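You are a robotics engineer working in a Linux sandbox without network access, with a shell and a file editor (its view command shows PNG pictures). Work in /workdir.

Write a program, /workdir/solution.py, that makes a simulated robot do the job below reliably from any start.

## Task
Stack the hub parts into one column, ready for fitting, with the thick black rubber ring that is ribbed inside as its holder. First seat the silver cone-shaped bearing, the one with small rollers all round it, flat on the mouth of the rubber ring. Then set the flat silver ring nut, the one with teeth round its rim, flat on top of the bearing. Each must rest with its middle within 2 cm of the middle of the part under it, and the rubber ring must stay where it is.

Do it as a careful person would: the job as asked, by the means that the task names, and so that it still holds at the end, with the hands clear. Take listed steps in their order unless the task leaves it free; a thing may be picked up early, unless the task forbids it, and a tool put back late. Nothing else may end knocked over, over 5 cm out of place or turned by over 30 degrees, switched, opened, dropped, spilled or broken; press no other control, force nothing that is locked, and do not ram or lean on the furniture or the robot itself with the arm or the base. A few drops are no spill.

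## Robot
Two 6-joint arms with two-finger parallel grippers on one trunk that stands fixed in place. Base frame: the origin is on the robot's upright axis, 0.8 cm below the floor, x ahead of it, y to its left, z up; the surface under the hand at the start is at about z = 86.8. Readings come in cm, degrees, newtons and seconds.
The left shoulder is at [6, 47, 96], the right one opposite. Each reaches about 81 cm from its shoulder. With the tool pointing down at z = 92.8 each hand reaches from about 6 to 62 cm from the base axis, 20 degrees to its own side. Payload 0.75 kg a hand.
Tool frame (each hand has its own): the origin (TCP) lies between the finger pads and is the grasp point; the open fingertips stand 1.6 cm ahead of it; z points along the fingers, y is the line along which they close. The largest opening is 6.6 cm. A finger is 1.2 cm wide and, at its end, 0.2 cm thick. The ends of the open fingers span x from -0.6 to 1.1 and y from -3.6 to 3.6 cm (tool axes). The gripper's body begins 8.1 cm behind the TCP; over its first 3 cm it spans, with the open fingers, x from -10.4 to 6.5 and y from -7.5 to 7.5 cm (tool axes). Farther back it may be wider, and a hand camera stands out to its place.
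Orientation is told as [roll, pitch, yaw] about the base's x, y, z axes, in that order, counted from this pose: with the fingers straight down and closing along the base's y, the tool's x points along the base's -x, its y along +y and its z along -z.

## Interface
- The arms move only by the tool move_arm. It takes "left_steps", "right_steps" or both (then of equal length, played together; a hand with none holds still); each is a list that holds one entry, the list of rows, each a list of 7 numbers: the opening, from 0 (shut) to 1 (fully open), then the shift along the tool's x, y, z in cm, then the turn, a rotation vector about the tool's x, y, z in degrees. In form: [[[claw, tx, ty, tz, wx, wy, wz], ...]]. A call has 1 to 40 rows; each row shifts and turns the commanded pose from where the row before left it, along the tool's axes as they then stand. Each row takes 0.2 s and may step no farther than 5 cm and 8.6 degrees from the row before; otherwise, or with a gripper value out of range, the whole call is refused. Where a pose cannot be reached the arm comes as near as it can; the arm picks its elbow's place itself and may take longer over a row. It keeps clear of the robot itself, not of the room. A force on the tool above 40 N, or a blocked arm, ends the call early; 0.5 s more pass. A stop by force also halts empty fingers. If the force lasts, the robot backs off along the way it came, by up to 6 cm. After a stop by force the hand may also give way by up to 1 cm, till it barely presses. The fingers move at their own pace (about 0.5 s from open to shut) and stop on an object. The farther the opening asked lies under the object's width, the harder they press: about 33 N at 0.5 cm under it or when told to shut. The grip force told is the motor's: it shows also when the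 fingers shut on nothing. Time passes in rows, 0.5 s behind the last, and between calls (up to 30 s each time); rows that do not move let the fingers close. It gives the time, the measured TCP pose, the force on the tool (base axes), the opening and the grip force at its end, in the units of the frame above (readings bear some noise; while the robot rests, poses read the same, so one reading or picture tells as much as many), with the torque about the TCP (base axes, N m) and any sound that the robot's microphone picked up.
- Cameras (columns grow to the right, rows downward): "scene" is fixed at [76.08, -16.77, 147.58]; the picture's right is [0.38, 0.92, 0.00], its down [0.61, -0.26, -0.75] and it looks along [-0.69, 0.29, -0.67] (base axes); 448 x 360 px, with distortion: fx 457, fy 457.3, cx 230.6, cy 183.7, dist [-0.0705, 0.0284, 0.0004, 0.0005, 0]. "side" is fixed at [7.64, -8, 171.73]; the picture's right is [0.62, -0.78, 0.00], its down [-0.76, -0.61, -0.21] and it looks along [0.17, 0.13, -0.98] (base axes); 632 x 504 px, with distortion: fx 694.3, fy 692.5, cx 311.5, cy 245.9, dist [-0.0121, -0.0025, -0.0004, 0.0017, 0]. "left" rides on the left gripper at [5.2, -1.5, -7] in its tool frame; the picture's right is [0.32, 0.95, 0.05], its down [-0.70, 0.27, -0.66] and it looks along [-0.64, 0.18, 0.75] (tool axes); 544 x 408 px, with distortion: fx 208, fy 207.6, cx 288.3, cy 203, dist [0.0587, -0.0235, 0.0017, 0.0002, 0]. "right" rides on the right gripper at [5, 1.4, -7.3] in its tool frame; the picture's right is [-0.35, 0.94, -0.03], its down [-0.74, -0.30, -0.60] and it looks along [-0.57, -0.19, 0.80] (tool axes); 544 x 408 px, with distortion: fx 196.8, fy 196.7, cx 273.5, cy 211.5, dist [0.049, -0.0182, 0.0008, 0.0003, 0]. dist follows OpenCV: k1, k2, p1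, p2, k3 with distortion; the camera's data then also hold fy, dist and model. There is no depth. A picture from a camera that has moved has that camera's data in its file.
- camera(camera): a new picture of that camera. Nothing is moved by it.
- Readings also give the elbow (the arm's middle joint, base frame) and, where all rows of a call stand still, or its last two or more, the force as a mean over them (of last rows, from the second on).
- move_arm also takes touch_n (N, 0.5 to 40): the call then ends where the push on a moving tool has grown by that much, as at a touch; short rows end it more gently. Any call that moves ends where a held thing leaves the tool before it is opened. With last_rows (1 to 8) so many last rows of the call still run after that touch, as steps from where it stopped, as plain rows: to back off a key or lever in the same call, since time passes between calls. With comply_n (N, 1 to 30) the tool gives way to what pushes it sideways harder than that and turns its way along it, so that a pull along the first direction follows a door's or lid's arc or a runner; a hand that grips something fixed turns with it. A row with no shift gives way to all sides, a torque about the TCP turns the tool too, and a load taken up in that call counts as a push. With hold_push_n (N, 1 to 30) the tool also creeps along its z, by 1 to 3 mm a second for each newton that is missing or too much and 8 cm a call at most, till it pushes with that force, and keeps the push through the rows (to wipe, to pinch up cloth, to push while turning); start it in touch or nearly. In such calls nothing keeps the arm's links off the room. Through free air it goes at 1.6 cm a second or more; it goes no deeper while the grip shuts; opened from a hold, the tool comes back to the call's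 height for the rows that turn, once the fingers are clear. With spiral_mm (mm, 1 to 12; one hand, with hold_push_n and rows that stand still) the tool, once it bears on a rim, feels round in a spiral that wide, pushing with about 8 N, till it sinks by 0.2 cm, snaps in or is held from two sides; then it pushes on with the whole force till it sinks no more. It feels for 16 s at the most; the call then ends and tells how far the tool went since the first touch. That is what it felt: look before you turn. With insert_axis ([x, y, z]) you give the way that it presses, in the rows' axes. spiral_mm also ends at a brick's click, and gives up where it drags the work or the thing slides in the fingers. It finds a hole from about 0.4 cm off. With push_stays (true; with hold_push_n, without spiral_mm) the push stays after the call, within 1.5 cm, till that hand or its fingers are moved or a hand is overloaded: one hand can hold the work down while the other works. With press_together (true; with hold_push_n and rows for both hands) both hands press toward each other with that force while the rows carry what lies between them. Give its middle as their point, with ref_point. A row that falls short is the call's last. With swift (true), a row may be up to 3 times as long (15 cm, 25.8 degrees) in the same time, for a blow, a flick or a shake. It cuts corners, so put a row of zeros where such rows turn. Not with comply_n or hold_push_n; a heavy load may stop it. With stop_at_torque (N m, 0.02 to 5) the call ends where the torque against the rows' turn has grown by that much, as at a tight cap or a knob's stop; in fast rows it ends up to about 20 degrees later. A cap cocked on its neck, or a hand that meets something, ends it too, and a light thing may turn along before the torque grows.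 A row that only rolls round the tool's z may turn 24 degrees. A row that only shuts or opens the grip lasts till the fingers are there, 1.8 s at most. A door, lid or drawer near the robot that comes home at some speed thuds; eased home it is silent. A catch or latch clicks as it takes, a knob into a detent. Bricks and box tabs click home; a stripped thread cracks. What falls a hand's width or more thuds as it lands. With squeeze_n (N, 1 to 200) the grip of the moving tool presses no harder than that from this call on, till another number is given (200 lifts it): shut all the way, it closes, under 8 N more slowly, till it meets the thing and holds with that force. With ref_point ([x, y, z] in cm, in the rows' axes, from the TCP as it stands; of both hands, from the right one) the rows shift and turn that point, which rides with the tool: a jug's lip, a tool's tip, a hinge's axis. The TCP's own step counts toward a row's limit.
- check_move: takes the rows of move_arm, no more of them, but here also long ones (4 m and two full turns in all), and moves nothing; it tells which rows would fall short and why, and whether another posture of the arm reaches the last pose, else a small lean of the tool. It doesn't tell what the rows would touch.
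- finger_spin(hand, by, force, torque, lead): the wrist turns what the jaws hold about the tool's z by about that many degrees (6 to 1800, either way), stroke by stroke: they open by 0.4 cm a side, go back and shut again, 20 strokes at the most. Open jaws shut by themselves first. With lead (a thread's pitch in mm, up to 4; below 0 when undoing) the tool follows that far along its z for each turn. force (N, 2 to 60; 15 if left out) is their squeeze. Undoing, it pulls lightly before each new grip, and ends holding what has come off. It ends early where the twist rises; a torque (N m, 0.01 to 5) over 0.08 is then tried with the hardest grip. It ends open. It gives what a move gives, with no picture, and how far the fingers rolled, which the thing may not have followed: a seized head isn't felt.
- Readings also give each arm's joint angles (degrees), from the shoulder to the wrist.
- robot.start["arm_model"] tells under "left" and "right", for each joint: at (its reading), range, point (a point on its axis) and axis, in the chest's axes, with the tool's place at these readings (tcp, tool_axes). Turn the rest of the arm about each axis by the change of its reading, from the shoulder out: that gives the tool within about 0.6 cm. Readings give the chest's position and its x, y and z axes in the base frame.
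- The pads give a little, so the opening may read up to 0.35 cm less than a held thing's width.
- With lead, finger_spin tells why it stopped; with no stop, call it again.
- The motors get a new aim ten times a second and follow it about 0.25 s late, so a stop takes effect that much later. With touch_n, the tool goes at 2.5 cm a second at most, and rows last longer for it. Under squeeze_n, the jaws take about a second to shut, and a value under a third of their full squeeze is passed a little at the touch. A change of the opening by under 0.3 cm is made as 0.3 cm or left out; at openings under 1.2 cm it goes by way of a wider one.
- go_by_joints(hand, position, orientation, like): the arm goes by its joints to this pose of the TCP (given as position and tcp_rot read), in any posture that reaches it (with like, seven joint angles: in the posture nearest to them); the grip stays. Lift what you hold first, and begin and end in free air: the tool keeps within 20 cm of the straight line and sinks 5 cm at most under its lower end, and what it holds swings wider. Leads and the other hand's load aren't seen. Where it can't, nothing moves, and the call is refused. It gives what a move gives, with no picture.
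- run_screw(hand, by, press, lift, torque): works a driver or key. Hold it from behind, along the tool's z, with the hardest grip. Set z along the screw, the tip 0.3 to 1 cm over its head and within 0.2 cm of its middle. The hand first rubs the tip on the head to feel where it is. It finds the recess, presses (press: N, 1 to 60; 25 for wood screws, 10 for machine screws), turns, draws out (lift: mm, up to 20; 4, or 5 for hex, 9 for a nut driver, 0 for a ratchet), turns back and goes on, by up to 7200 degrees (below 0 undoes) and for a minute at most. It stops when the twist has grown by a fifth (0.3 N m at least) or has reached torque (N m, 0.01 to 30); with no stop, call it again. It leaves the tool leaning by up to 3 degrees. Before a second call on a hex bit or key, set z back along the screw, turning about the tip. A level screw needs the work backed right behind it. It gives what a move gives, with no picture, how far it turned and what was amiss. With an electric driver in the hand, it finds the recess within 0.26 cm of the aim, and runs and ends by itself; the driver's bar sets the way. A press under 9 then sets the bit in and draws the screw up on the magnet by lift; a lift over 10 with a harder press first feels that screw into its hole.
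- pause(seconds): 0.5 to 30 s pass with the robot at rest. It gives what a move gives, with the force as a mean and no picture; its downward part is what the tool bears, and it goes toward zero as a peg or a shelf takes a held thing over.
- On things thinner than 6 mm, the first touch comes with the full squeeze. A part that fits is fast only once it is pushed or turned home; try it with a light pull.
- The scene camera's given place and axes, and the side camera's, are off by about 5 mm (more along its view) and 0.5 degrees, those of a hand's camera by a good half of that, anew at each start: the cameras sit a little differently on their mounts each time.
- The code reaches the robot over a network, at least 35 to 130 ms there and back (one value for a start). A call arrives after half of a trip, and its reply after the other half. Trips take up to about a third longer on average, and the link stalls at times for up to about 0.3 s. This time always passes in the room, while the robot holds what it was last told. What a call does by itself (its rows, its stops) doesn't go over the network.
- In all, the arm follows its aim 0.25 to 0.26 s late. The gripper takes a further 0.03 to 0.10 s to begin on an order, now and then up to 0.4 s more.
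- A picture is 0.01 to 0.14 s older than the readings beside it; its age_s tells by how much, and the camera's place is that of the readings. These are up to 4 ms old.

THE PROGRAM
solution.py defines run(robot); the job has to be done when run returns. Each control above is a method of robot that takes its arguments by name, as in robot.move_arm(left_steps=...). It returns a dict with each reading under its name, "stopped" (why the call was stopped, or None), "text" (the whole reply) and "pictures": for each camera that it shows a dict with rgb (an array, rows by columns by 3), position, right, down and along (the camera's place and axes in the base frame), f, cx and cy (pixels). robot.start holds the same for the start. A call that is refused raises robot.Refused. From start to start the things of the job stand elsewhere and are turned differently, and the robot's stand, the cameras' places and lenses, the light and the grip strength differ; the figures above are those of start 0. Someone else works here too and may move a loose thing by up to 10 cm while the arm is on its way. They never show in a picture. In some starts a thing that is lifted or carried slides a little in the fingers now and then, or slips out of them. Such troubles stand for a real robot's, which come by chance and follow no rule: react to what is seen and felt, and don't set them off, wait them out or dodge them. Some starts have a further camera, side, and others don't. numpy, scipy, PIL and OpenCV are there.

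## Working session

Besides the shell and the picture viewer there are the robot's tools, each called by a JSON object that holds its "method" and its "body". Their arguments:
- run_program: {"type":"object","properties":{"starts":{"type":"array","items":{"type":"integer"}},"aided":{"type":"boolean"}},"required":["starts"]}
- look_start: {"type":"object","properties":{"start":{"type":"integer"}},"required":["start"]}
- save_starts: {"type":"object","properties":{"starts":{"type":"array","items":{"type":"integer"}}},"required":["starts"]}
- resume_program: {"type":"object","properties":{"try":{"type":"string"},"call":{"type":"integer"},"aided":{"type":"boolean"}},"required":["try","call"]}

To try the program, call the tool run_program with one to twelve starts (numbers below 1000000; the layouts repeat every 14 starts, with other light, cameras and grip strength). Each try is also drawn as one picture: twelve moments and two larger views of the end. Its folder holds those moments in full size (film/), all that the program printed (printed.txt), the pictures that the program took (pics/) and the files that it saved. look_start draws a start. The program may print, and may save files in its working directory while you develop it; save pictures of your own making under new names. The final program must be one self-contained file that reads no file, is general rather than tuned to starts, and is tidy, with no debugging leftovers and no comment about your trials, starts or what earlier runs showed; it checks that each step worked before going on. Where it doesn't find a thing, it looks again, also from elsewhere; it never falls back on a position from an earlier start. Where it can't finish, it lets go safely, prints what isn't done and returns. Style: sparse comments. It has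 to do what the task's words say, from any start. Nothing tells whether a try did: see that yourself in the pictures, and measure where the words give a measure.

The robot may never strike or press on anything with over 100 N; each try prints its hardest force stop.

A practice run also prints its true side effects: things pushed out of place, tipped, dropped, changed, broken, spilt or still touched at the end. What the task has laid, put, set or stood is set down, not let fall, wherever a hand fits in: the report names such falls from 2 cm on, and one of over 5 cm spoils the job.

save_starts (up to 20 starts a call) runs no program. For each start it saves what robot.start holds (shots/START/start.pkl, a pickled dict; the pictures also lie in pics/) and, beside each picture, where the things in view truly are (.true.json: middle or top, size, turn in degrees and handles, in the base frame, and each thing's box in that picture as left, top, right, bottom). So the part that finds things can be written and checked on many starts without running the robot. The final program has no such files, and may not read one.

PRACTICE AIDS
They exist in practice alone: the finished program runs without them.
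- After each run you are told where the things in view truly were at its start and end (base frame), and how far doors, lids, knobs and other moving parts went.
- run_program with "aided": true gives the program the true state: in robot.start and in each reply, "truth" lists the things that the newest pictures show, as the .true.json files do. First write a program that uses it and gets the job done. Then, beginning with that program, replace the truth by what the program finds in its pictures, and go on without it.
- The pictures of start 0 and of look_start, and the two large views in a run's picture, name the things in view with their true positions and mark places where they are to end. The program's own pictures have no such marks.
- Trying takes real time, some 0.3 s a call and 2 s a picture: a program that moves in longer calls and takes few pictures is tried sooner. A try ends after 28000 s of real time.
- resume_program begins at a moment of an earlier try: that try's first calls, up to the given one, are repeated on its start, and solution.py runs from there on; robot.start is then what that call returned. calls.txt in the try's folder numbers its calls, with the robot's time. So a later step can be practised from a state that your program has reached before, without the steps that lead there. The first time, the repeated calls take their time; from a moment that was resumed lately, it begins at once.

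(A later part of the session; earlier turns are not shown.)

```bash
cd /workdir && cat build.sh && wc -l src/* && cat src/a_vision.py
```

```text
#!/bin/bash
# build.sh dev [extra] | final
cd /workdir
if [ "$1" = final ]; then cat src/a_vision.py src/b_arm.py src/c_job.py | grep -v '# DBG$' > solution.py
else cat src/a_vision.py src/b_arm.py src/c_job.py src/z_debug.py $2 > solution.py; fi
cat src/a_vision.py src/b_arm.py src/c_job.py | grep -v '# DBG$' > dev/sol.py
python3 -m py_compile solution.py && wc -l solution.py
  422 src/a_vision.py
  250 src/b_arm.py
  400 src/c_job.py
   86 src/z_debug.py
 1158 total
"""Stack the taper bearing on the rubber ring, then the toothed ring nut on the bearing.

Lengths are in cm and angles in degrees, in the robot's base frame unless noted.
"""
from dataclasses import dataclass, field, replace
from itertools import islice

import cv2
import numpy as np
from scipy.ndimage import maximum_filter
from scipy.optimize import least_squares
from scipy.spatial.transform import Rotation

UP = np.array([0.0, 0.0, 1.0])
FLAT = np.array([1.0, 1.0, 0.0])
HALF_TURN = np.diag([-1.0, 1.0, -1.0])
# Kinds of edge: dark against the background, between two faces, and bright against the background.
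CONTOUR, CREASE, LIP = range(3)
TIP_Z = 1.68
# A finger's outline as the hand camera sees it (tool axes, y counted from its pad).
FINGER_EDGES = np.array([
    [[1.505, 1.245, TIP_Z - 2.5], [0.98, 0.207, TIP_Z]],
    [[0.98, 0.0, TIP_Z], [0.015, 0.0, TIP_Z]],
    [[0.015, 0.0, TIP_Z], [-0.84, 0.225, TIP_Z - 2.5]],
])


def unit(v):
    return v / np.maximum(np.linalg.norm(v, axis=-1, keepdims=True), 1e-9)


def turn(vector):
    return Rotation.from_rotvec(vector, degrees=True).as_matrix()


def turn_vector(matrix):
    return Rotation.from_matrix(matrix).as_rotvec(degrees=True)


def angle_between(a, b):
    return np.degrees(np.arccos(np.clip(unit(a) @ unit(b), -1, 1)))


def turn_onto(a, b):
    return turn(unit(np.cross(a, b)) * angle_between(a, b))


def apart(a, b):
    return np.linalg.norm((a - b)[..., :2], axis=-1)


def spokes(count, shift=0.0):
    angles = (np.arange(count) + shift) * 2 * np.pi / count
    return np.column_stack([np.cos(angles), np.sin(angles), np.zeros(count)])


@dataclass(frozen=True)
class Shape:
    """A turned part; its corners are (radius, height) pairs, from the wide face on."""
    name: str
    outer: tuple
    bore: tuple
    radius: float
    band: tuple = ()
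    repeats: tuple = ()
    teeth: int = 0

    @property
    def height(self):
        return self.outer[-1][1]


RING = Shape("rubber ring", radius=3.55,
             outer=((3.48, 0.0), (3.48, 2.8)),
             bore=((2.05, 0.0), (2.0, 0.05), (2.0, 2.75), (2.05, 2.8)))
BEARING = Shape("bearing", radius=2.27, band=(2.1, 0.7), repeats=(18, 19),
                outer=((1.95, 0.0), (2.25, 0.175), (1.93, 1.335), (1.595, 1.48)),
                bore=((1.27, 0.0), (1.21, 0.175), (1.23, 1.38), (1.295, 1.48)))
NUT = Shape("ring nut", radius=2.2, band=(2.1, 0.1), repeats=(16,), teeth=16,
            outer=((2.0, 0.02), (2.04, 0.26), (1.56, 1.13)),
            bore=((1.26, 0.0), (1.21, 0.1), (1.21, 1.03), (1.29, 1.13)))


@dataclass(eq=False)
class Part:
    shape: Shape
    face: np.ndarray
    axes: np.ndarray = field(default_factory=lambda: np.eye(3))
    score: float = 0.0

    @classmethod
    def lying(cls, shape, foot, flipped=False):
        if flipped:
            return cls(shape, foot + shape.height * UP, HALF_TURN)
        return cls(shape, np.array(foot, float))

    @property
    def flipped(self):
        return self.axes[2, 2] < 0

    @property
    def upward(self):
        return -self.axes[:, 2] if self.flipped else self.axes[:, 2]

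    @property
    def middle(self):
        return self.face + self.axes[:, 2] * self.shape.height / 2

    @property
    def foot(self):
        return self.middle - self.upward * self.shape.height / 2

    @property
    def top(self):
        return self.middle + self.upward * self.shape.height / 2

    @property
    def tilt(self):
        return angle_between(self.upward, UP)

    def moved(self, shift, rotation=np.eye(3)):
        return replace(self, face=rotation @ self.face + shift, axes=rotation @ self.axes)

    def at_level(self, level, eye):
        """Give the part moved along the line of sight till its foot is at that level."""
        sight = self.top - eye
        return self.moved(sight * (level - self.foot[2]) / sight[2])

    def blocks(self, points, rays, margin):
        """Tell for each ray from its point whether it meets the part, grown by the margin."""
        start, way = (points - self.face) @ self.axes, rays @ self.axes
        radii, heights = np.transpose(self.shape.outer)
        levels = np.linspace(0, self.shape.height, 9)
        along = (levels - start[:, 2:]) / np.where(abs(way[:, 2:]) < 1e-6, 1e-6, way[:, 2:])
        off_axis = np.linalg.norm(start[:, None, :2] + along[..., None] * way[:, None, :2], axis=2)
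        ahead = along > -1e-6
        past_bore = ahead & (off_axis > self.shape.bore[-1][0] - margin)
        within = ahead & (off_axis < np.interp(levels, heights, radii) + margin)
        return past_bore.any(1) & within.any(1)

    def outline(self, eye, count, with_bore):
        """Give the edge points in sight, the way to their bright side, and the kind of each edge."""
        shape, local_eye = self.shape, (eye - self.face) @ self.axes
        narrow_end = local_eye[2] > 0
        steps = np.diff(shape.outer, axis=0)
        faces = np.vstack([[0, -1], unit(steps[:, ::-1] * [1, -1]), [0, 1]])
        edges = []

        def circle(radius, height, ways):
            points = radius * ways + height * UP
            rays = unit(local_eye - points)
            return points, np.column_stack([(rays * ways).sum(1), rays[:, 2]])

        for i, corner in enumerate(shape.outer):
            is_top = i == len(shape.outer) - 1
            ways = spokes(shape.teeth, 0.5) if shape.teeth and not is_top else spokes(count)
            points, sight = circle(*corner, ways)
            below, above = sight @ faces[i], sight @ faces[i + 1]
            if shape is RING:
                # At a grazing angle the rubber's wall mirrors the bench, and the dark patch ends at its top.
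                edges.append((points, ways, CONTOUR, (sight[:, 0] < 0.3) == is_top))
            elif is_top if narrow_end else i == 0:
                edges.append((points, -ways, CREASE, np.minimum(below, above) > 0.15))
            elif narrow_end or not shape.teeth:
                edges.append((points, ways, CONTOUR, (below > 0) != (above > 0)))
        if with_bore:
            ways = spokes(count)
            throat, mouth = shape.bore[1::2] if narrow_end else shape.bore[2::-2]
            points, sight = circle(*throat, ways)
            edges.append((points, -ways, CONTOUR, sight[:, 0] < -0.03))
            if shape is not RING:
                points, sight = circle(*mouth, ways)
                edges.append((points, ways, CREASE, sight[:, 0] < -0.08))
                edges.append((points, ways, LIP if narrow_end else CREASE, sight[:, 0] >= -0.08))
        if shape.teeth:
            ways = spokes(shape.teeth)
            points, sight = circle(shape.radius, 0.0, ways)
            if narrow_end:
                points[:, 2] = shape.outer[1][1] * (sight[:, 0] < 0)
                edges.append((points, ways, CONTOUR, np.ones(shape.teeth, bool)))
            else:
                edges.append((points, -ways, CREASE, sight[:, 0] > 0))

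        points = np.vstack([e[0][e[3]] for e in edges]) @ self.axes.T + self.face
        bright = np.vstack([e[1][e[3]] for e in edges]) @ self.axes.T
        kinds = np.concatenate([np.full(e[3].sum(), e[2]) for e in edges])
        seen = ~self.blocks(points, eye - points, -0.03)
        return points[seen], bright[seen], kinds[seen]


class View:
    """An undistorted grey picture with its camera's place."""

    def __init__(self, picture):
        self.eye = np.array(picture["position"], float)
        u, _, v = np.linalg.svd([picture["right"], picture["down"], picture["along"]])
        self.axes = (u @ v).T
        self.focus = np.array([picture["f"], picture.get("fy", picture["f"])])
        self.centre = np.array([picture["cx"], picture["cy"]])
        lens = np.array([[self.focus[0], 0, self.centre[0]], [0, self.focus[1], self.centre[1]], [0, 0, 1]])
        grey = np.asarray(picture["rgb"], np.float32).mean(2)
        maps = cv2.initUndistortRectifyMap(lens, np.array(picture.get("dist", np.zeros(5)), float), None, lens,
                                           grey.shape[::-1], cv2.CV_32FC1)
        grey = cv2.remap(grey, *maps, cv2.INTER_CUBIC, borderMode=cv2.BORDER_REPLICATE)
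        self.grey = np.maximum(cv2.GaussianBlur(grey, (0, 0), 0.6), 0) + 5
        self.clear = cv2.remap(np.ones(grey.shape, np.uint8), *maps, cv2.INTER_NEAREST)

    def project(self, points):
        local = (points - self.eye) @ self.axes
        return local[..., :2] / np.maximum(local[..., 2:], 0.1) * self.focus + self.centre

    def scale(self, point):
        return self.focus[0] / max((point - self.eye) @ self.axes[:, 2], 3.0)

    def read(self, pixels):
        return cv2.remap(self.grey, pixels.astype(np.float32), None, cv2.INTER_LINEAR,
                         borderMode=cv2.BORDER_REPLICATE)

    def shows(self, pixels):
        return cv2.remap(self.clear, pixels.astype(np.float32), None, cv2.INTER_NEAREST) > 0

    def edges(self, points, tangents, bright, reach, signed=True):
        """Seek edges across the given ones; give their pixels, normals, offsets and strengths."""
        pixels = self.project(points)
        normals = unit(self.project(points + 0.01 * tangents) - pixels)[:, ::-1] * [-1, 1]
        normals *= np.sign(((self.project(points + 0.01 * bright) - pixels) * normals).sum(1, keepdims=True))
        across = np.arange(-np.ceil(reach) - 1, np.ceil(reach) + 1.01, 0.5)
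        profile = self.read(pixels[:, None] + across[:, None] * normals[:, None])
        slope, across = profile[:, 2:] - profile[:, :-2], across[1:-1]
        slope = np.where(np.reshape(signed, (-1, 1)), slope, abs(slope))
        steepest = 1 + np.argmax((slope * np.exp(-0.5 * (across / reach) ** 2))[:, 1:-1], axis=1)
        before, peak, after = (slope[np.arange(len(points)), steepest + k] for k in (-1, 0, 1))
        bend = np.minimum(before - 2 * peak + after, -1e-6)
        offsets = across[steepest] + np.clip(0.25 * (before - after) / bend, -0.5, 0.5)
        return pixels + offsets[:, None] * normals, normals, offsets, peak / profile.max(1)


def visible_outline(view, part, others, count, with_bore=True):
    """Give the part's edge points that show among the other parts, and for which the bright side is sure."""
    points, bright, kinds = part.outline(view.eye, count, with_bore)
    hidden, backed = np.zeros((2, len(points)), bool)
    rays = unit(view.eye - points)
    for other in others:
        if other.middle[2] > part.middle[2] - 0.5 or apart(other.middle, part.middle) > other.shape.radius:
            hidden |= other.blocks(points, rays, 0.25)
        backed |= other.blocks(points, -rays, 0.1)
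    seen = ~hidden & (backed | (kinds != LIP))
    sure = ~backed | (kinds != CONTOUR)
    return points[seen], bright[seen], kinds[seen] == CONTOUR, sure[seen]


def contrast(view, part, shifts, others=(), width=0.25, count=24):
    """Rate how well the picture matches the part's outline at each of the shifts."""
    points, bright, contour, sure = visible_outline(view, part, others, count)
    if len(points) < 8:
        return np.zeros(len(shifts))
    step = bright * np.where(contour | part.flipped, width, min(width, 0.15))[:, None]
    light, dark = (view.project(points + side * step + shifts[:, None]) for side in (1, -1))
    match = np.tanh(np.log(view.read(light) / view.read(dark)) / (0.7 if part.shape is RING else 0.2))
    worth = np.where((contour != part.flipped) | (width < 0.2), 1.0, 0.3)
    weights = view.shows(light) * view.shows(dark) * worth
    total = (np.where(sure, match, 0.7 * abs(match)) * weights).sum(1)
    return total / np.maximum(weights.sum(1), 0.65 * worth.sum() + 1)


def spread(reach, step):
    return step * np.arange(-round(reach / step), round(reach / step) + 1)


def grid(*spans):
    return np.stack(np.meshgrid(*spans, indexing="ij"), axis=-1)


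def search(view, part, span, others=(), rise=0.0, count=1):
    """Give the part shifted to where it matches best: level within the span, and along its line of sight."""
    sight = (view.eye - part.middle) / max(view.eye[2] - part.middle[2], 3.0)

    def ranked(guess, reach, lift, step, width):
        offsets = grid(spread(reach, step), spread(reach, step), spread(lift, 2 * step)).reshape(-1, 3)
        shifts = offsets * FLAT + offsets[:, 2:] * sight
        order = np.argsort(-contrast(view, guess, shifts, others, width, 36))
        while len(order):
            yield guess.moved(shifts[order[0]])
            order = order[apart(offsets[order], offsets[order[0]]) > 0.5]

    return [next(ranked(rough, 0.3, min(rise, 0.3), 0.07, 0.12))
            for rough in islice(ranked(part, span, rise, 0.2, 0.25), count)]


def ripple(view, part, repeats):
    """Give the complex depth of the pattern that repeats so often round the part's near side."""
    ways = spokes(240)
    radius, height = part.shape.band
    points = (radius * ways + height * UP) @ part.axes.T + part.face
    pixels = view.project(points)[None]
    facing = (ways @ part.axes.T * unit(view.eye - points)).sum(1)
    weights = np.clip(facing + 0.3, 0, 0.4) * view.shows(pixels)[0] + 1e-9
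    shade = np.log(view.read(pixels)[0])
    shade -= np.mean([np.roll(shade, k) for k in range(-7, 8)], axis=0)
    return 2 * np.average(shade * (ways[:, 0] + 1j * ways[:, 1]) ** repeats, weights=weights)


def fit(view, part, others=(), rise=1.0, tilt=0.01):
    """Fit the part to the picture's edges; rise and tilt tell how far its height and lie are in doubt."""
    first, scale = part, view.scale(part.middle)
    for width in (0.25, 0.18, 0.12, 0.1, 0.08, 0.15):
        if part.shape.teeth:
            phase = np.angle(ripple(view, part, part.shape.teeth) * (1 if part.flipped else -1), deg=True)
            part = replace(part, axes=part.axes @ turn(phase / part.shape.teeth * UP))
        points, bright, _, sure = visible_outline(view, part, others, 48, with_bore=part.shape is not RING)
        seen = view.shows(view.project(points)[None])[0] if len(points) else np.zeros(0, bool)
        if seen.sum() < 14:
            return replace(first, score=0.0)
        points, bright = points[seen], bright[seen]
        pixels, normals, offsets, strengths = view.edges(
            points, np.cross(part.upward, bright), bright, max(1.2, width * scale), sure[seen])
        if width == 0.15:
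            hits = (abs(offsets) < max(0.6, 0.07 * scale)) * np.clip(strengths / 0.05, 0, 1)
            return replace(part, score=hits.sum() / max(len(hits), 0.6 * len(seen)))
        weights = np.clip(strengths / 0.1, 0, 1) / 0.3

        def misfit(x):
            rotation = turn([x[3], x[4], 0])
            shifted = (points - part.face) @ rotation.T + part.face + x[:3]
            gaps = ((view.project(shifted) - pixels) * normals).sum(1) * weights
            leaning = np.degrees(rotation @ part.upward - first.upward)[:2] / tilt
            return np.r_[gaps / (1 + gaps ** 2 / 4) ** 0.3, leaning, (part.face[2] + x[2] - first.face[2]) / rise]

        x = least_squares(misfit, np.zeros(5), method="lm", max_nfev=60).x
        part = replace(part, face=part.face + x[:3], axes=turn([x[3], x[4], 0]) @ part.axes)


def best(parts):
    return max(parts, key=lambda part: part.score)


def locate(view, part, span, others=(), rise=0.6):
    """Find the part within the span of where it is thought to be; only a cone seen from its narrow end tells its lie."""
    tilt = 0.01 if part.shape is RING or part.flipped else 3.0
    guesses = [part] + search(view, part, span, others, rise, 3)
    return best(fit(view, guess, others, max(rise, 0.01), tilt) for guess in guesses)


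def locate_leaning(view, shape, centre, radius, slope, others):
    """Find a part that leans at that slope toward the centre, anywhere on the circle round it; None if there is none."""
    shifts = grid(spread(0.4, 0.2), spread(0.4, 0.2), [0.0]).reshape(-1, 3)
    guesses = []
    for way in spokes(36):
        for side in (np.eye(3), HALF_TURN):
            axes = turn(slope * np.cross(UP, way)) @ side
            guess = Part(shape, centre + radius * way - axes[:, 2] * shape.height / 2, axes)
            ratings = contrast(view, guess, shifts, others)
            guesses.append(replace(guess.moved(shifts[np.argmax(ratings)]), score=ratings.max()))
    guesses.sort(key=lambda guess: -guess.score)
    part = best(fit(view, guess, others, 0.3, 10.0) for guess in guesses[:8])
    plain = part.score + contrast(view, part, np.zeros((1, 3)), others)[0] > 1.2
    return part if plain and abs(part.tilt - slope) < 16 else None


def bare_share(view, centres, radii):
    """Give the share of the circles round each centre that looks like bare, light bench."""
    offsets = np.vstack([radius * spokes(36) for radius in radii])
    pixels = view.project(centres[:, None] + offsets)
    shade = view.read(pixels)
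    bench = np.maximum(np.percentile(shade, 75, axis=1, keepdims=True), 0.6 * np.percentile(view.grey, 92))
    return ((shade > 0.78 * bench) & view.shows(pixels)).mean(1)


def scan(view, shape, level, flipped=False):
    """Give the likeliest places of such a part on the bench, each with its score."""
    step, tile = 0.4, 15
    places = grid(np.arange(16, 70, step), np.arange(-54, 54, step), [level])[:, :, 0]
    scores = np.zeros(places.shape[:2])
    for i in range(0, scores.shape[0], tile):
        for j in range(0, scores.shape[1], tile):
            block = places[i:i + tile, j:j + tile]
            if view.shows(view.project(block)).any():
                middle = block.mean((0, 1))
                rating = contrast(view, Part.lying(shape, middle, flipped), block.reshape(-1, 3) - middle, width=0.3)
                scores[i:i + tile, j:j + tile] = rating.reshape(block.shape[:2])
    peaks = (scores == maximum_filter(scores, 9)) & (scores > 0.3)
    if not peaks.any():
        return []
    places = places[peaks]
    bare = bare_share(view, places, shape.radius + shape.height + np.array([0.0, 1.5]))
    sightings = []
    for i in np.argsort(-scores[peaks] - bare)[:4]:
        part, = search(view, Part.lying(shape, places[i], flipped), 0.4)
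        match = fit(view, part).score + contrast(view, part, np.zeros((1, 3)))[0]
        sightings.append(replace(part, score=0.4 * match + 0.2 * bare[i]))
    return sightings


def marks(view, part):
    """Give how plainly the rollers or teeth that tell this kind of part show."""
    return np.linalg.norm([ripple(view, part, repeats) for repeats in part.shape.repeats])


def finger_edges(opening):
    edges = FINGER_EDGES + [0, opening / 2, 0]
    return np.array([edges, edges * [1, -1, 1]])


def camera_error(view, opening):
    """Find from the fingers how far a hand camera, given in tool axes, sits off its place; also rate the match."""
    ends = finger_edges(opening).reshape(-1, 2, 3)
    spans = ends[:, 1] - ends[:, 0]
    points = (ends[:, :1] + np.linspace(0.15, 0.85, 8)[:, None] * spans[:, None]).reshape(-1, 3)
    tangents = np.repeat(unit(spans), 8, axis=0)
    bright = unit(np.cross(points - view.eye, tangents)) * np.sign(points[:, 1:2])
    side = np.arange(-0.6, 0.61, 0.12)
    shifts = grid(side, side, side).reshape(-1, 1, 3)
    light, dark = (view.read(view.project(points + gap * bright + shifts)) for gap in (0.12, -0.12))
    shift = shifts[np.argmax(np.tanh(np.log(light / dark)).mean(1) - 0.05 * (shifts ** 2).sum((1, 2))), 0]
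    for reach in (4, 2, 1.5):
        pixels, normals, offsets, strengths = view.edges(points + shift, tangents, bright, reach)
        strong = strengths > 0.15
        shift = least_squares(lambda x: np.r_[((view.project(points + x) - pixels) * normals).sum(1) * strong, x],
                              shift, loss="cauchy", f_scale=0.5).x
    return -shift, np.mean(strong & (abs(offsets) < 0.7))
```

```bash
cd /workdir && cat src/b_arm.py
```

```text
class Setback(Exception):
    """A step did not work out; the job is taken up again from what is then seen."""


class Arm:
    """One arm, driven so that the play of its joints and the true tilt of its hand are made up for."""

    # How far each joint's command leads it when it turns down and up; refined as the arm moves.
    PLAY = np.array([[-0.2, 0.2], [-1.7, 0.4], [-0.9, 0.15], [-0.2, 0.2], [-0.3, 0.3], [-0.25, 0.25]])
    LEAST_TURN = np.array([0.1, 0.3, 0.15, 0.2, 0.2, 0.3])
    WIDEST = 6.6
    SQUEEZE = 20
    MOST_LEAN = 41

    def __init__(self, robot, name):
        self.robot, self.name = robot, name
        start = robot.start
        model = start["arm_model"][name]
        chest, chest_axes = np.array(start["chest position"]), np.array(start["chest axes"])
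        self.moving = [i for i, (low, high) in enumerate(model["range"]) if high > low]
        self.zero, self.limits = np.array(model["at"])[self.moving], np.array(model["range"])[self.moving].T
        self.pivots = np.array(model["point"])[self.moving] @ chest_axes + chest
        self.hinges = unit(np.array(model["axis"])[self.moving] @ chest_axes)
        self.zero_tcp = np.array(model["tcp"]) @ chest_axes + chest
        self.zero_axes = turn(turn_vector((np.array(model["tool_axes"]) @ chest_axes).T))
        self.shoulder, elbow, wrist = self.pivots[[1, 2, 4]]
        self.length = np.linalg.norm(elbow - self.shoulder) + np.linalg.norm(wrist - elbow)
        self.hand_length = np.linalg.norm(self.zero_tcp - wrist)
        self.play, self.heading = self.PLAY.copy(), np.zeros(6)
        self.skew, self.eye_error, self.eye_match = np.zeros(3), np.zeros(3), 0.6
        self.claw, self.parked = 1.0, False
        self.held, self.held_width = None, 0.0
        self.read(start)
        self.command = self.forward(self.joints + 0.5 * self.play.mean(1))[:2]

    def read(self, reply):
        self.position = np.array(reply[self.name + "_position"], float)
        told = Rotation.from_euler("xyz", reply[self.name + "_tcp_rot"], degrees=True)
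        self.told_axes = told.as_matrix() @ HALF_TURN
        self.opening = reply[self.name + "_opening"]
        self.push = reply[self.name + "_wrist_force"][2]
        self.joints = np.array(reply[self.name + "_joint angles"], float)[self.moving]
        finer = self.inverse(self.position, self.told_axes, self.joints)
        if finer is not None:
            self.joints = finer

    def forward(self, joints):
        rotation, shift, hinges, pivots = np.eye(3), np.zeros(3), [], []
        for hinge, pivot, step in zip(self.hinges, self.pivots, turn(self.hinges * (joints - self.zero)[:, None])):
            hinges.append(rotation @ hinge)
            pivots.append(rotation @ pivot + shift)
            rotation, shift = rotation @ step, shift + rotation @ (pivot - step @ pivot)
        position = rotation @ self.zero_tcp + shift
        jacobian = np.hstack([np.radians(np.cross(hinges, position - pivots)), hinges]).T
        return position, rotation @ self.zero_axes, jacobian

    def inverse(self, position, axes, near):
        """Give the joint angles for a pose, or None if there are none close to the given ones."""
        joints = near
        for _ in range(30):
            at, at_axes, jacobian = self.forward(joints)
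            miss = np.r_[position - at, turn_vector(axes @ at_axes.T)]
            if abs(miss).max() < 1e-3:
                return joints if abs(joints - near).max() < 30 else None
            step = np.linalg.solve(jacobian.T @ jacobian + 1e-5 * np.eye(6), jacobian.T @ miss)
            joints = joints + step / max(1.0, abs(step).max() / 10)
        return None

    def bearing_to(self, point):
        way = point - self.shoulder
        return np.degrees(np.arctan2(way[1], way[0]))

    def tilt_error(self, position):
        return turn(turn(self.bearing_to(position) * UP) @ self.skew)

    @property
    def axes(self):
        return self.tilt_error(self.position) @ self.told_axes

    @property
    def tips(self):
        return self.position + self.grip_offset(self.axes)

    @property
    def load(self):
        return self.held.moved(self.position, self.axes)

    @load.setter
    def load(self, part):
        self.held = part.moved(-self.position @ self.axes, self.axes.T)

    @staticmethod
    def grip_offset(axes):
        """Give the way from the TCP to where the middle of a part belongs, level with the fingers' lowest corner."""
        offset = axes @ [0.5 - np.clip(0.8 * axes[2, 0], -0.35, 0.35), 0, TIP_Z]
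        offset[2] = (FINGER_EDGES[1] @ axes[2]).min()
        return offset

    def attitude(self, point, lean, swivel=0.0):
        return turn((self.bearing_to(point) + swivel) * UP) @ turn([0, -lean, 0]) @ HALF_TURN

    def wrist_way(self, point, axes):
        return point - self.grip_offset(axes) - self.hand_length * axes[:, 2] - self.shoulder

    def lean_for(self, point, swivel=0.0):
        """Give the least outward lean that keeps the elbow well bent; a straight arm reads friction as force."""
        for lean in range(self.MOST_LEAN + 1):
            stretch = np.linalg.norm(self.wrist_way(point + 2.5 * UP, self.attitude(point, lean, swivel)))
            if stretch < self.length * np.interp(lean, [10, 30], [0.915, 0.937]):
                return lean
        return 90

    def within_reach(self, point, axes):
        way = self.wrist_way(point, axes)
        excess = np.linalg.norm(way[:2]) - np.sqrt(max((0.96 * self.length) ** 2 - way[2] ** 2, 0))
        return point - unit(way * FLAT) * max(excess, 0)

    def level_by(self, part):
        """Refine the hand's tilt from a part that lies flat; give the part as it is then seen."""
        if part.tilt > 9 or part.score < 0.72:
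            return part
        before = self.tilt_error(self.position)
        mend = turn(0.8 * turn_vector(turn_onto(part.upward, UP)))
        self.skew = turn(-self.bearing_to(self.position) * UP) @ turn_vector(mend @ before)
        return part.moved(self.position - mend @ self.position, mend)

    def look(self):
        view = View(self.robot.camera(camera=self.name)["pictures"][self.name])
        view.eye, view.axes = (view.eye - self.position) @ self.told_axes, self.told_axes.T @ view.axes
        if self.eye_match < 0.95 and self.opening > self.WIDEST - 0.1:
            error, match = camera_error(view, self.opening)
            note('eye', self.name, error, round(match, 2))  # DBG
            if match > self.eye_match:
                self.eye_error, self.eye_match = error, match
        view.eye = view.eye + self.eye_error
        for edges in finger_edges(self.opening):
            corners = view.project(edges.reshape(-1, 3))
            corners[[0, -1]] += 600 * unit(corners[[0, -1]] - corners[[1, -2]])
            wedge = [np.round(corners).astype(np.int32)]
            cv2.fillPoly(view.clear, wedge, 0)
            cv2.polylines(view.clear, wedge, True, 0, 7)
        view.eye, view.axes = self.position + self.axes @ view.eye, self.axes @ view.axes
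        return view

    def send(self, poses):
        rows = []
        for position, axes in poses:
            at, at_axes = self.command
            spin = turn_vector(at_axes.T @ axes)
            count = int(max(np.linalg.norm(position - at) / 4.8, np.linalg.norm(spin) / 8.3)) + 1
            for k in range(count):
                shift = (position - at) @ (at_axes @ turn(spin * k / count))
                rows.append([float(x) for x in (self.claw, *shift / count, *spin / count)])
            self.command = position, axes
        self.parked = False
        for first in range(0, len(rows), 40):
            try:
                reply = self.robot.move_arm(**{self.name + "_steps": [rows[first:first + 40]]}, squeeze_n=self.SQUEEZE)
                self.read(reply)
                trouble = reply["stopped"]
            except self.robot.Refused as refusal:
                trouble = f"a move was refused: {refusal}"
            if trouble:
                self.command, self.heading = (self.position, self.told_axes), np.zeros(6)
            if self.held and self.opening < self.held_width - 1.5:
                trouble, self.held = f"the {self.held.shape.name} left the fingers", None
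            if trouble:
                raise Setback(trouble)

    def lead(self):
        return self.play.mean(1) + self.heading * np.diff(self.play)[:, 0] / 2

    def go(self, tips, axes, pace=2.0, free=True):
        """Take the fingertips straight to a point; in free air, learn the joints' play from where they end."""
        start, spin = self.position, turn_vector(axes @ self.axes.T)
        shift = self.within_reach(tips, axes) - self.grip_offset(axes) - start
        count = int(max(np.linalg.norm(shift) / pace, np.linalg.norm(spin) / 6)) + 1
        before = goal = rest = self.joints
        poses = []
        for share in np.arange(1, count + 1) / count:
            position = start + share * shift
            goal = self.inverse(position, self.tilt_error(position).T @ turn(share * spin) @ self.axes, goal)
            if goal is None or abs(goal - np.clip(goal, *self.limits)).max() > 2:
                raise Setback(f"the {self.name} arm cannot go there")
            if free:
                self.heading = np.where(abs(goal - rest) > self.LEAST_TURN, np.sign(goal - rest), self.heading)
            rest = np.where((goal - rest) * self.heading > 0, goal, rest)
            poses.append(self.forward(goal + self.lead())[:2])
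        self.send(poses + poses[-1:])
        if np.linalg.norm(self.position - start - shift) > 3:
            raise Setback(f"the {self.name} arm fell short")
        if free:
            far = abs(goal - before) > 6
            own_side = self.heading[:, None] == [-1, 1]
            self.play += 0.7 * ((goal - self.joints) * (rest == goal))[:, None] * np.maximum(own_side, 0.7 * far[:, None])
        note(' go', self.name[0], self.tips, 'err', (self.position - start - shift) @ turn(self.bearing_to(start) * UP), 'dq', goal - self.joints, ''.join('-0+'[int(h) + 1] for h in self.heading), self.push, self.opening)  # DBG

    def grip(self, width):
        self.claw = width / self.WIDEST
        self.send([self.command] * 3)

    def touch_down(self, tips, axes, depth):
        """Sink in small steps till the hand bears on something, at most the depth past the point; tell if it does."""
        height, free_push = self.tips[2], self.push
        lag = least_lag = 0.0
        while lag < 1.7:
            before, height = self.tips[2], height - 0.16
            if before < tips[2] - depth:
                return False
            self.go(np.r_[tips[:2], height], axes, free=False)
            lag = self.tips[2] - height
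            least_lag = min(least_lag, lag)
            if before - self.tips[2] > 0.125:
                least_lag, free_push = max(least_lag, lag - 0.1), self.push
            elif lag - least_lag > (0.2 if self.push > free_push + 2.5 else 0.42):
                # Sticking joints stall the hand too, so above the point only a clear push counts.
                if self.tips[2] < tips[2] + 0.1 or self.push > max(free_push, 5) + 8:
                    break
        return True

    def ease(self):
        self.heading = np.zeros(6)
        self.send([self.forward(self.joints + self.lead())[:2]])

    def rise(self, height):
        if self.tips[2] < height - 0.3:
            self.go(np.r_[self.tips[:2], height], self.axes, pace=1.2)

    def least_lean(self, goal):
        return min(self.lean_for(goal), self.MOST_LEAN) - 2

    def level_lean(self, goal):
        """Give the lean that brings the held part to the goal as flat as the arm's reach allows."""
        flat = np.degrees(np.arctan2(*-self.load.upward @ self.axes[:, [0, 2]]))
        return np.clip(flat, self.least_lean(goal), self.MOST_LEAN)

    def aim(self, goal, axes):
        """Give where the fingertips are once the held part touches down with its foot over the goal."""
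        part = self.held.moved(-self.grip_offset(axes), axes)
        droop = part.shape.radius * np.linalg.norm(part.upward[:2]) - part.foot[2]
        return goal - part.foot * FLAT + max(droop, 0) * UP

    def let_go(self):
        self.held = None
        self.ease()
        self.grip(min(self.opening + 1.6, self.WIDEST))
        self.rise(self.tips[2] + 2.5)
        self.grip(self.WIDEST)
```

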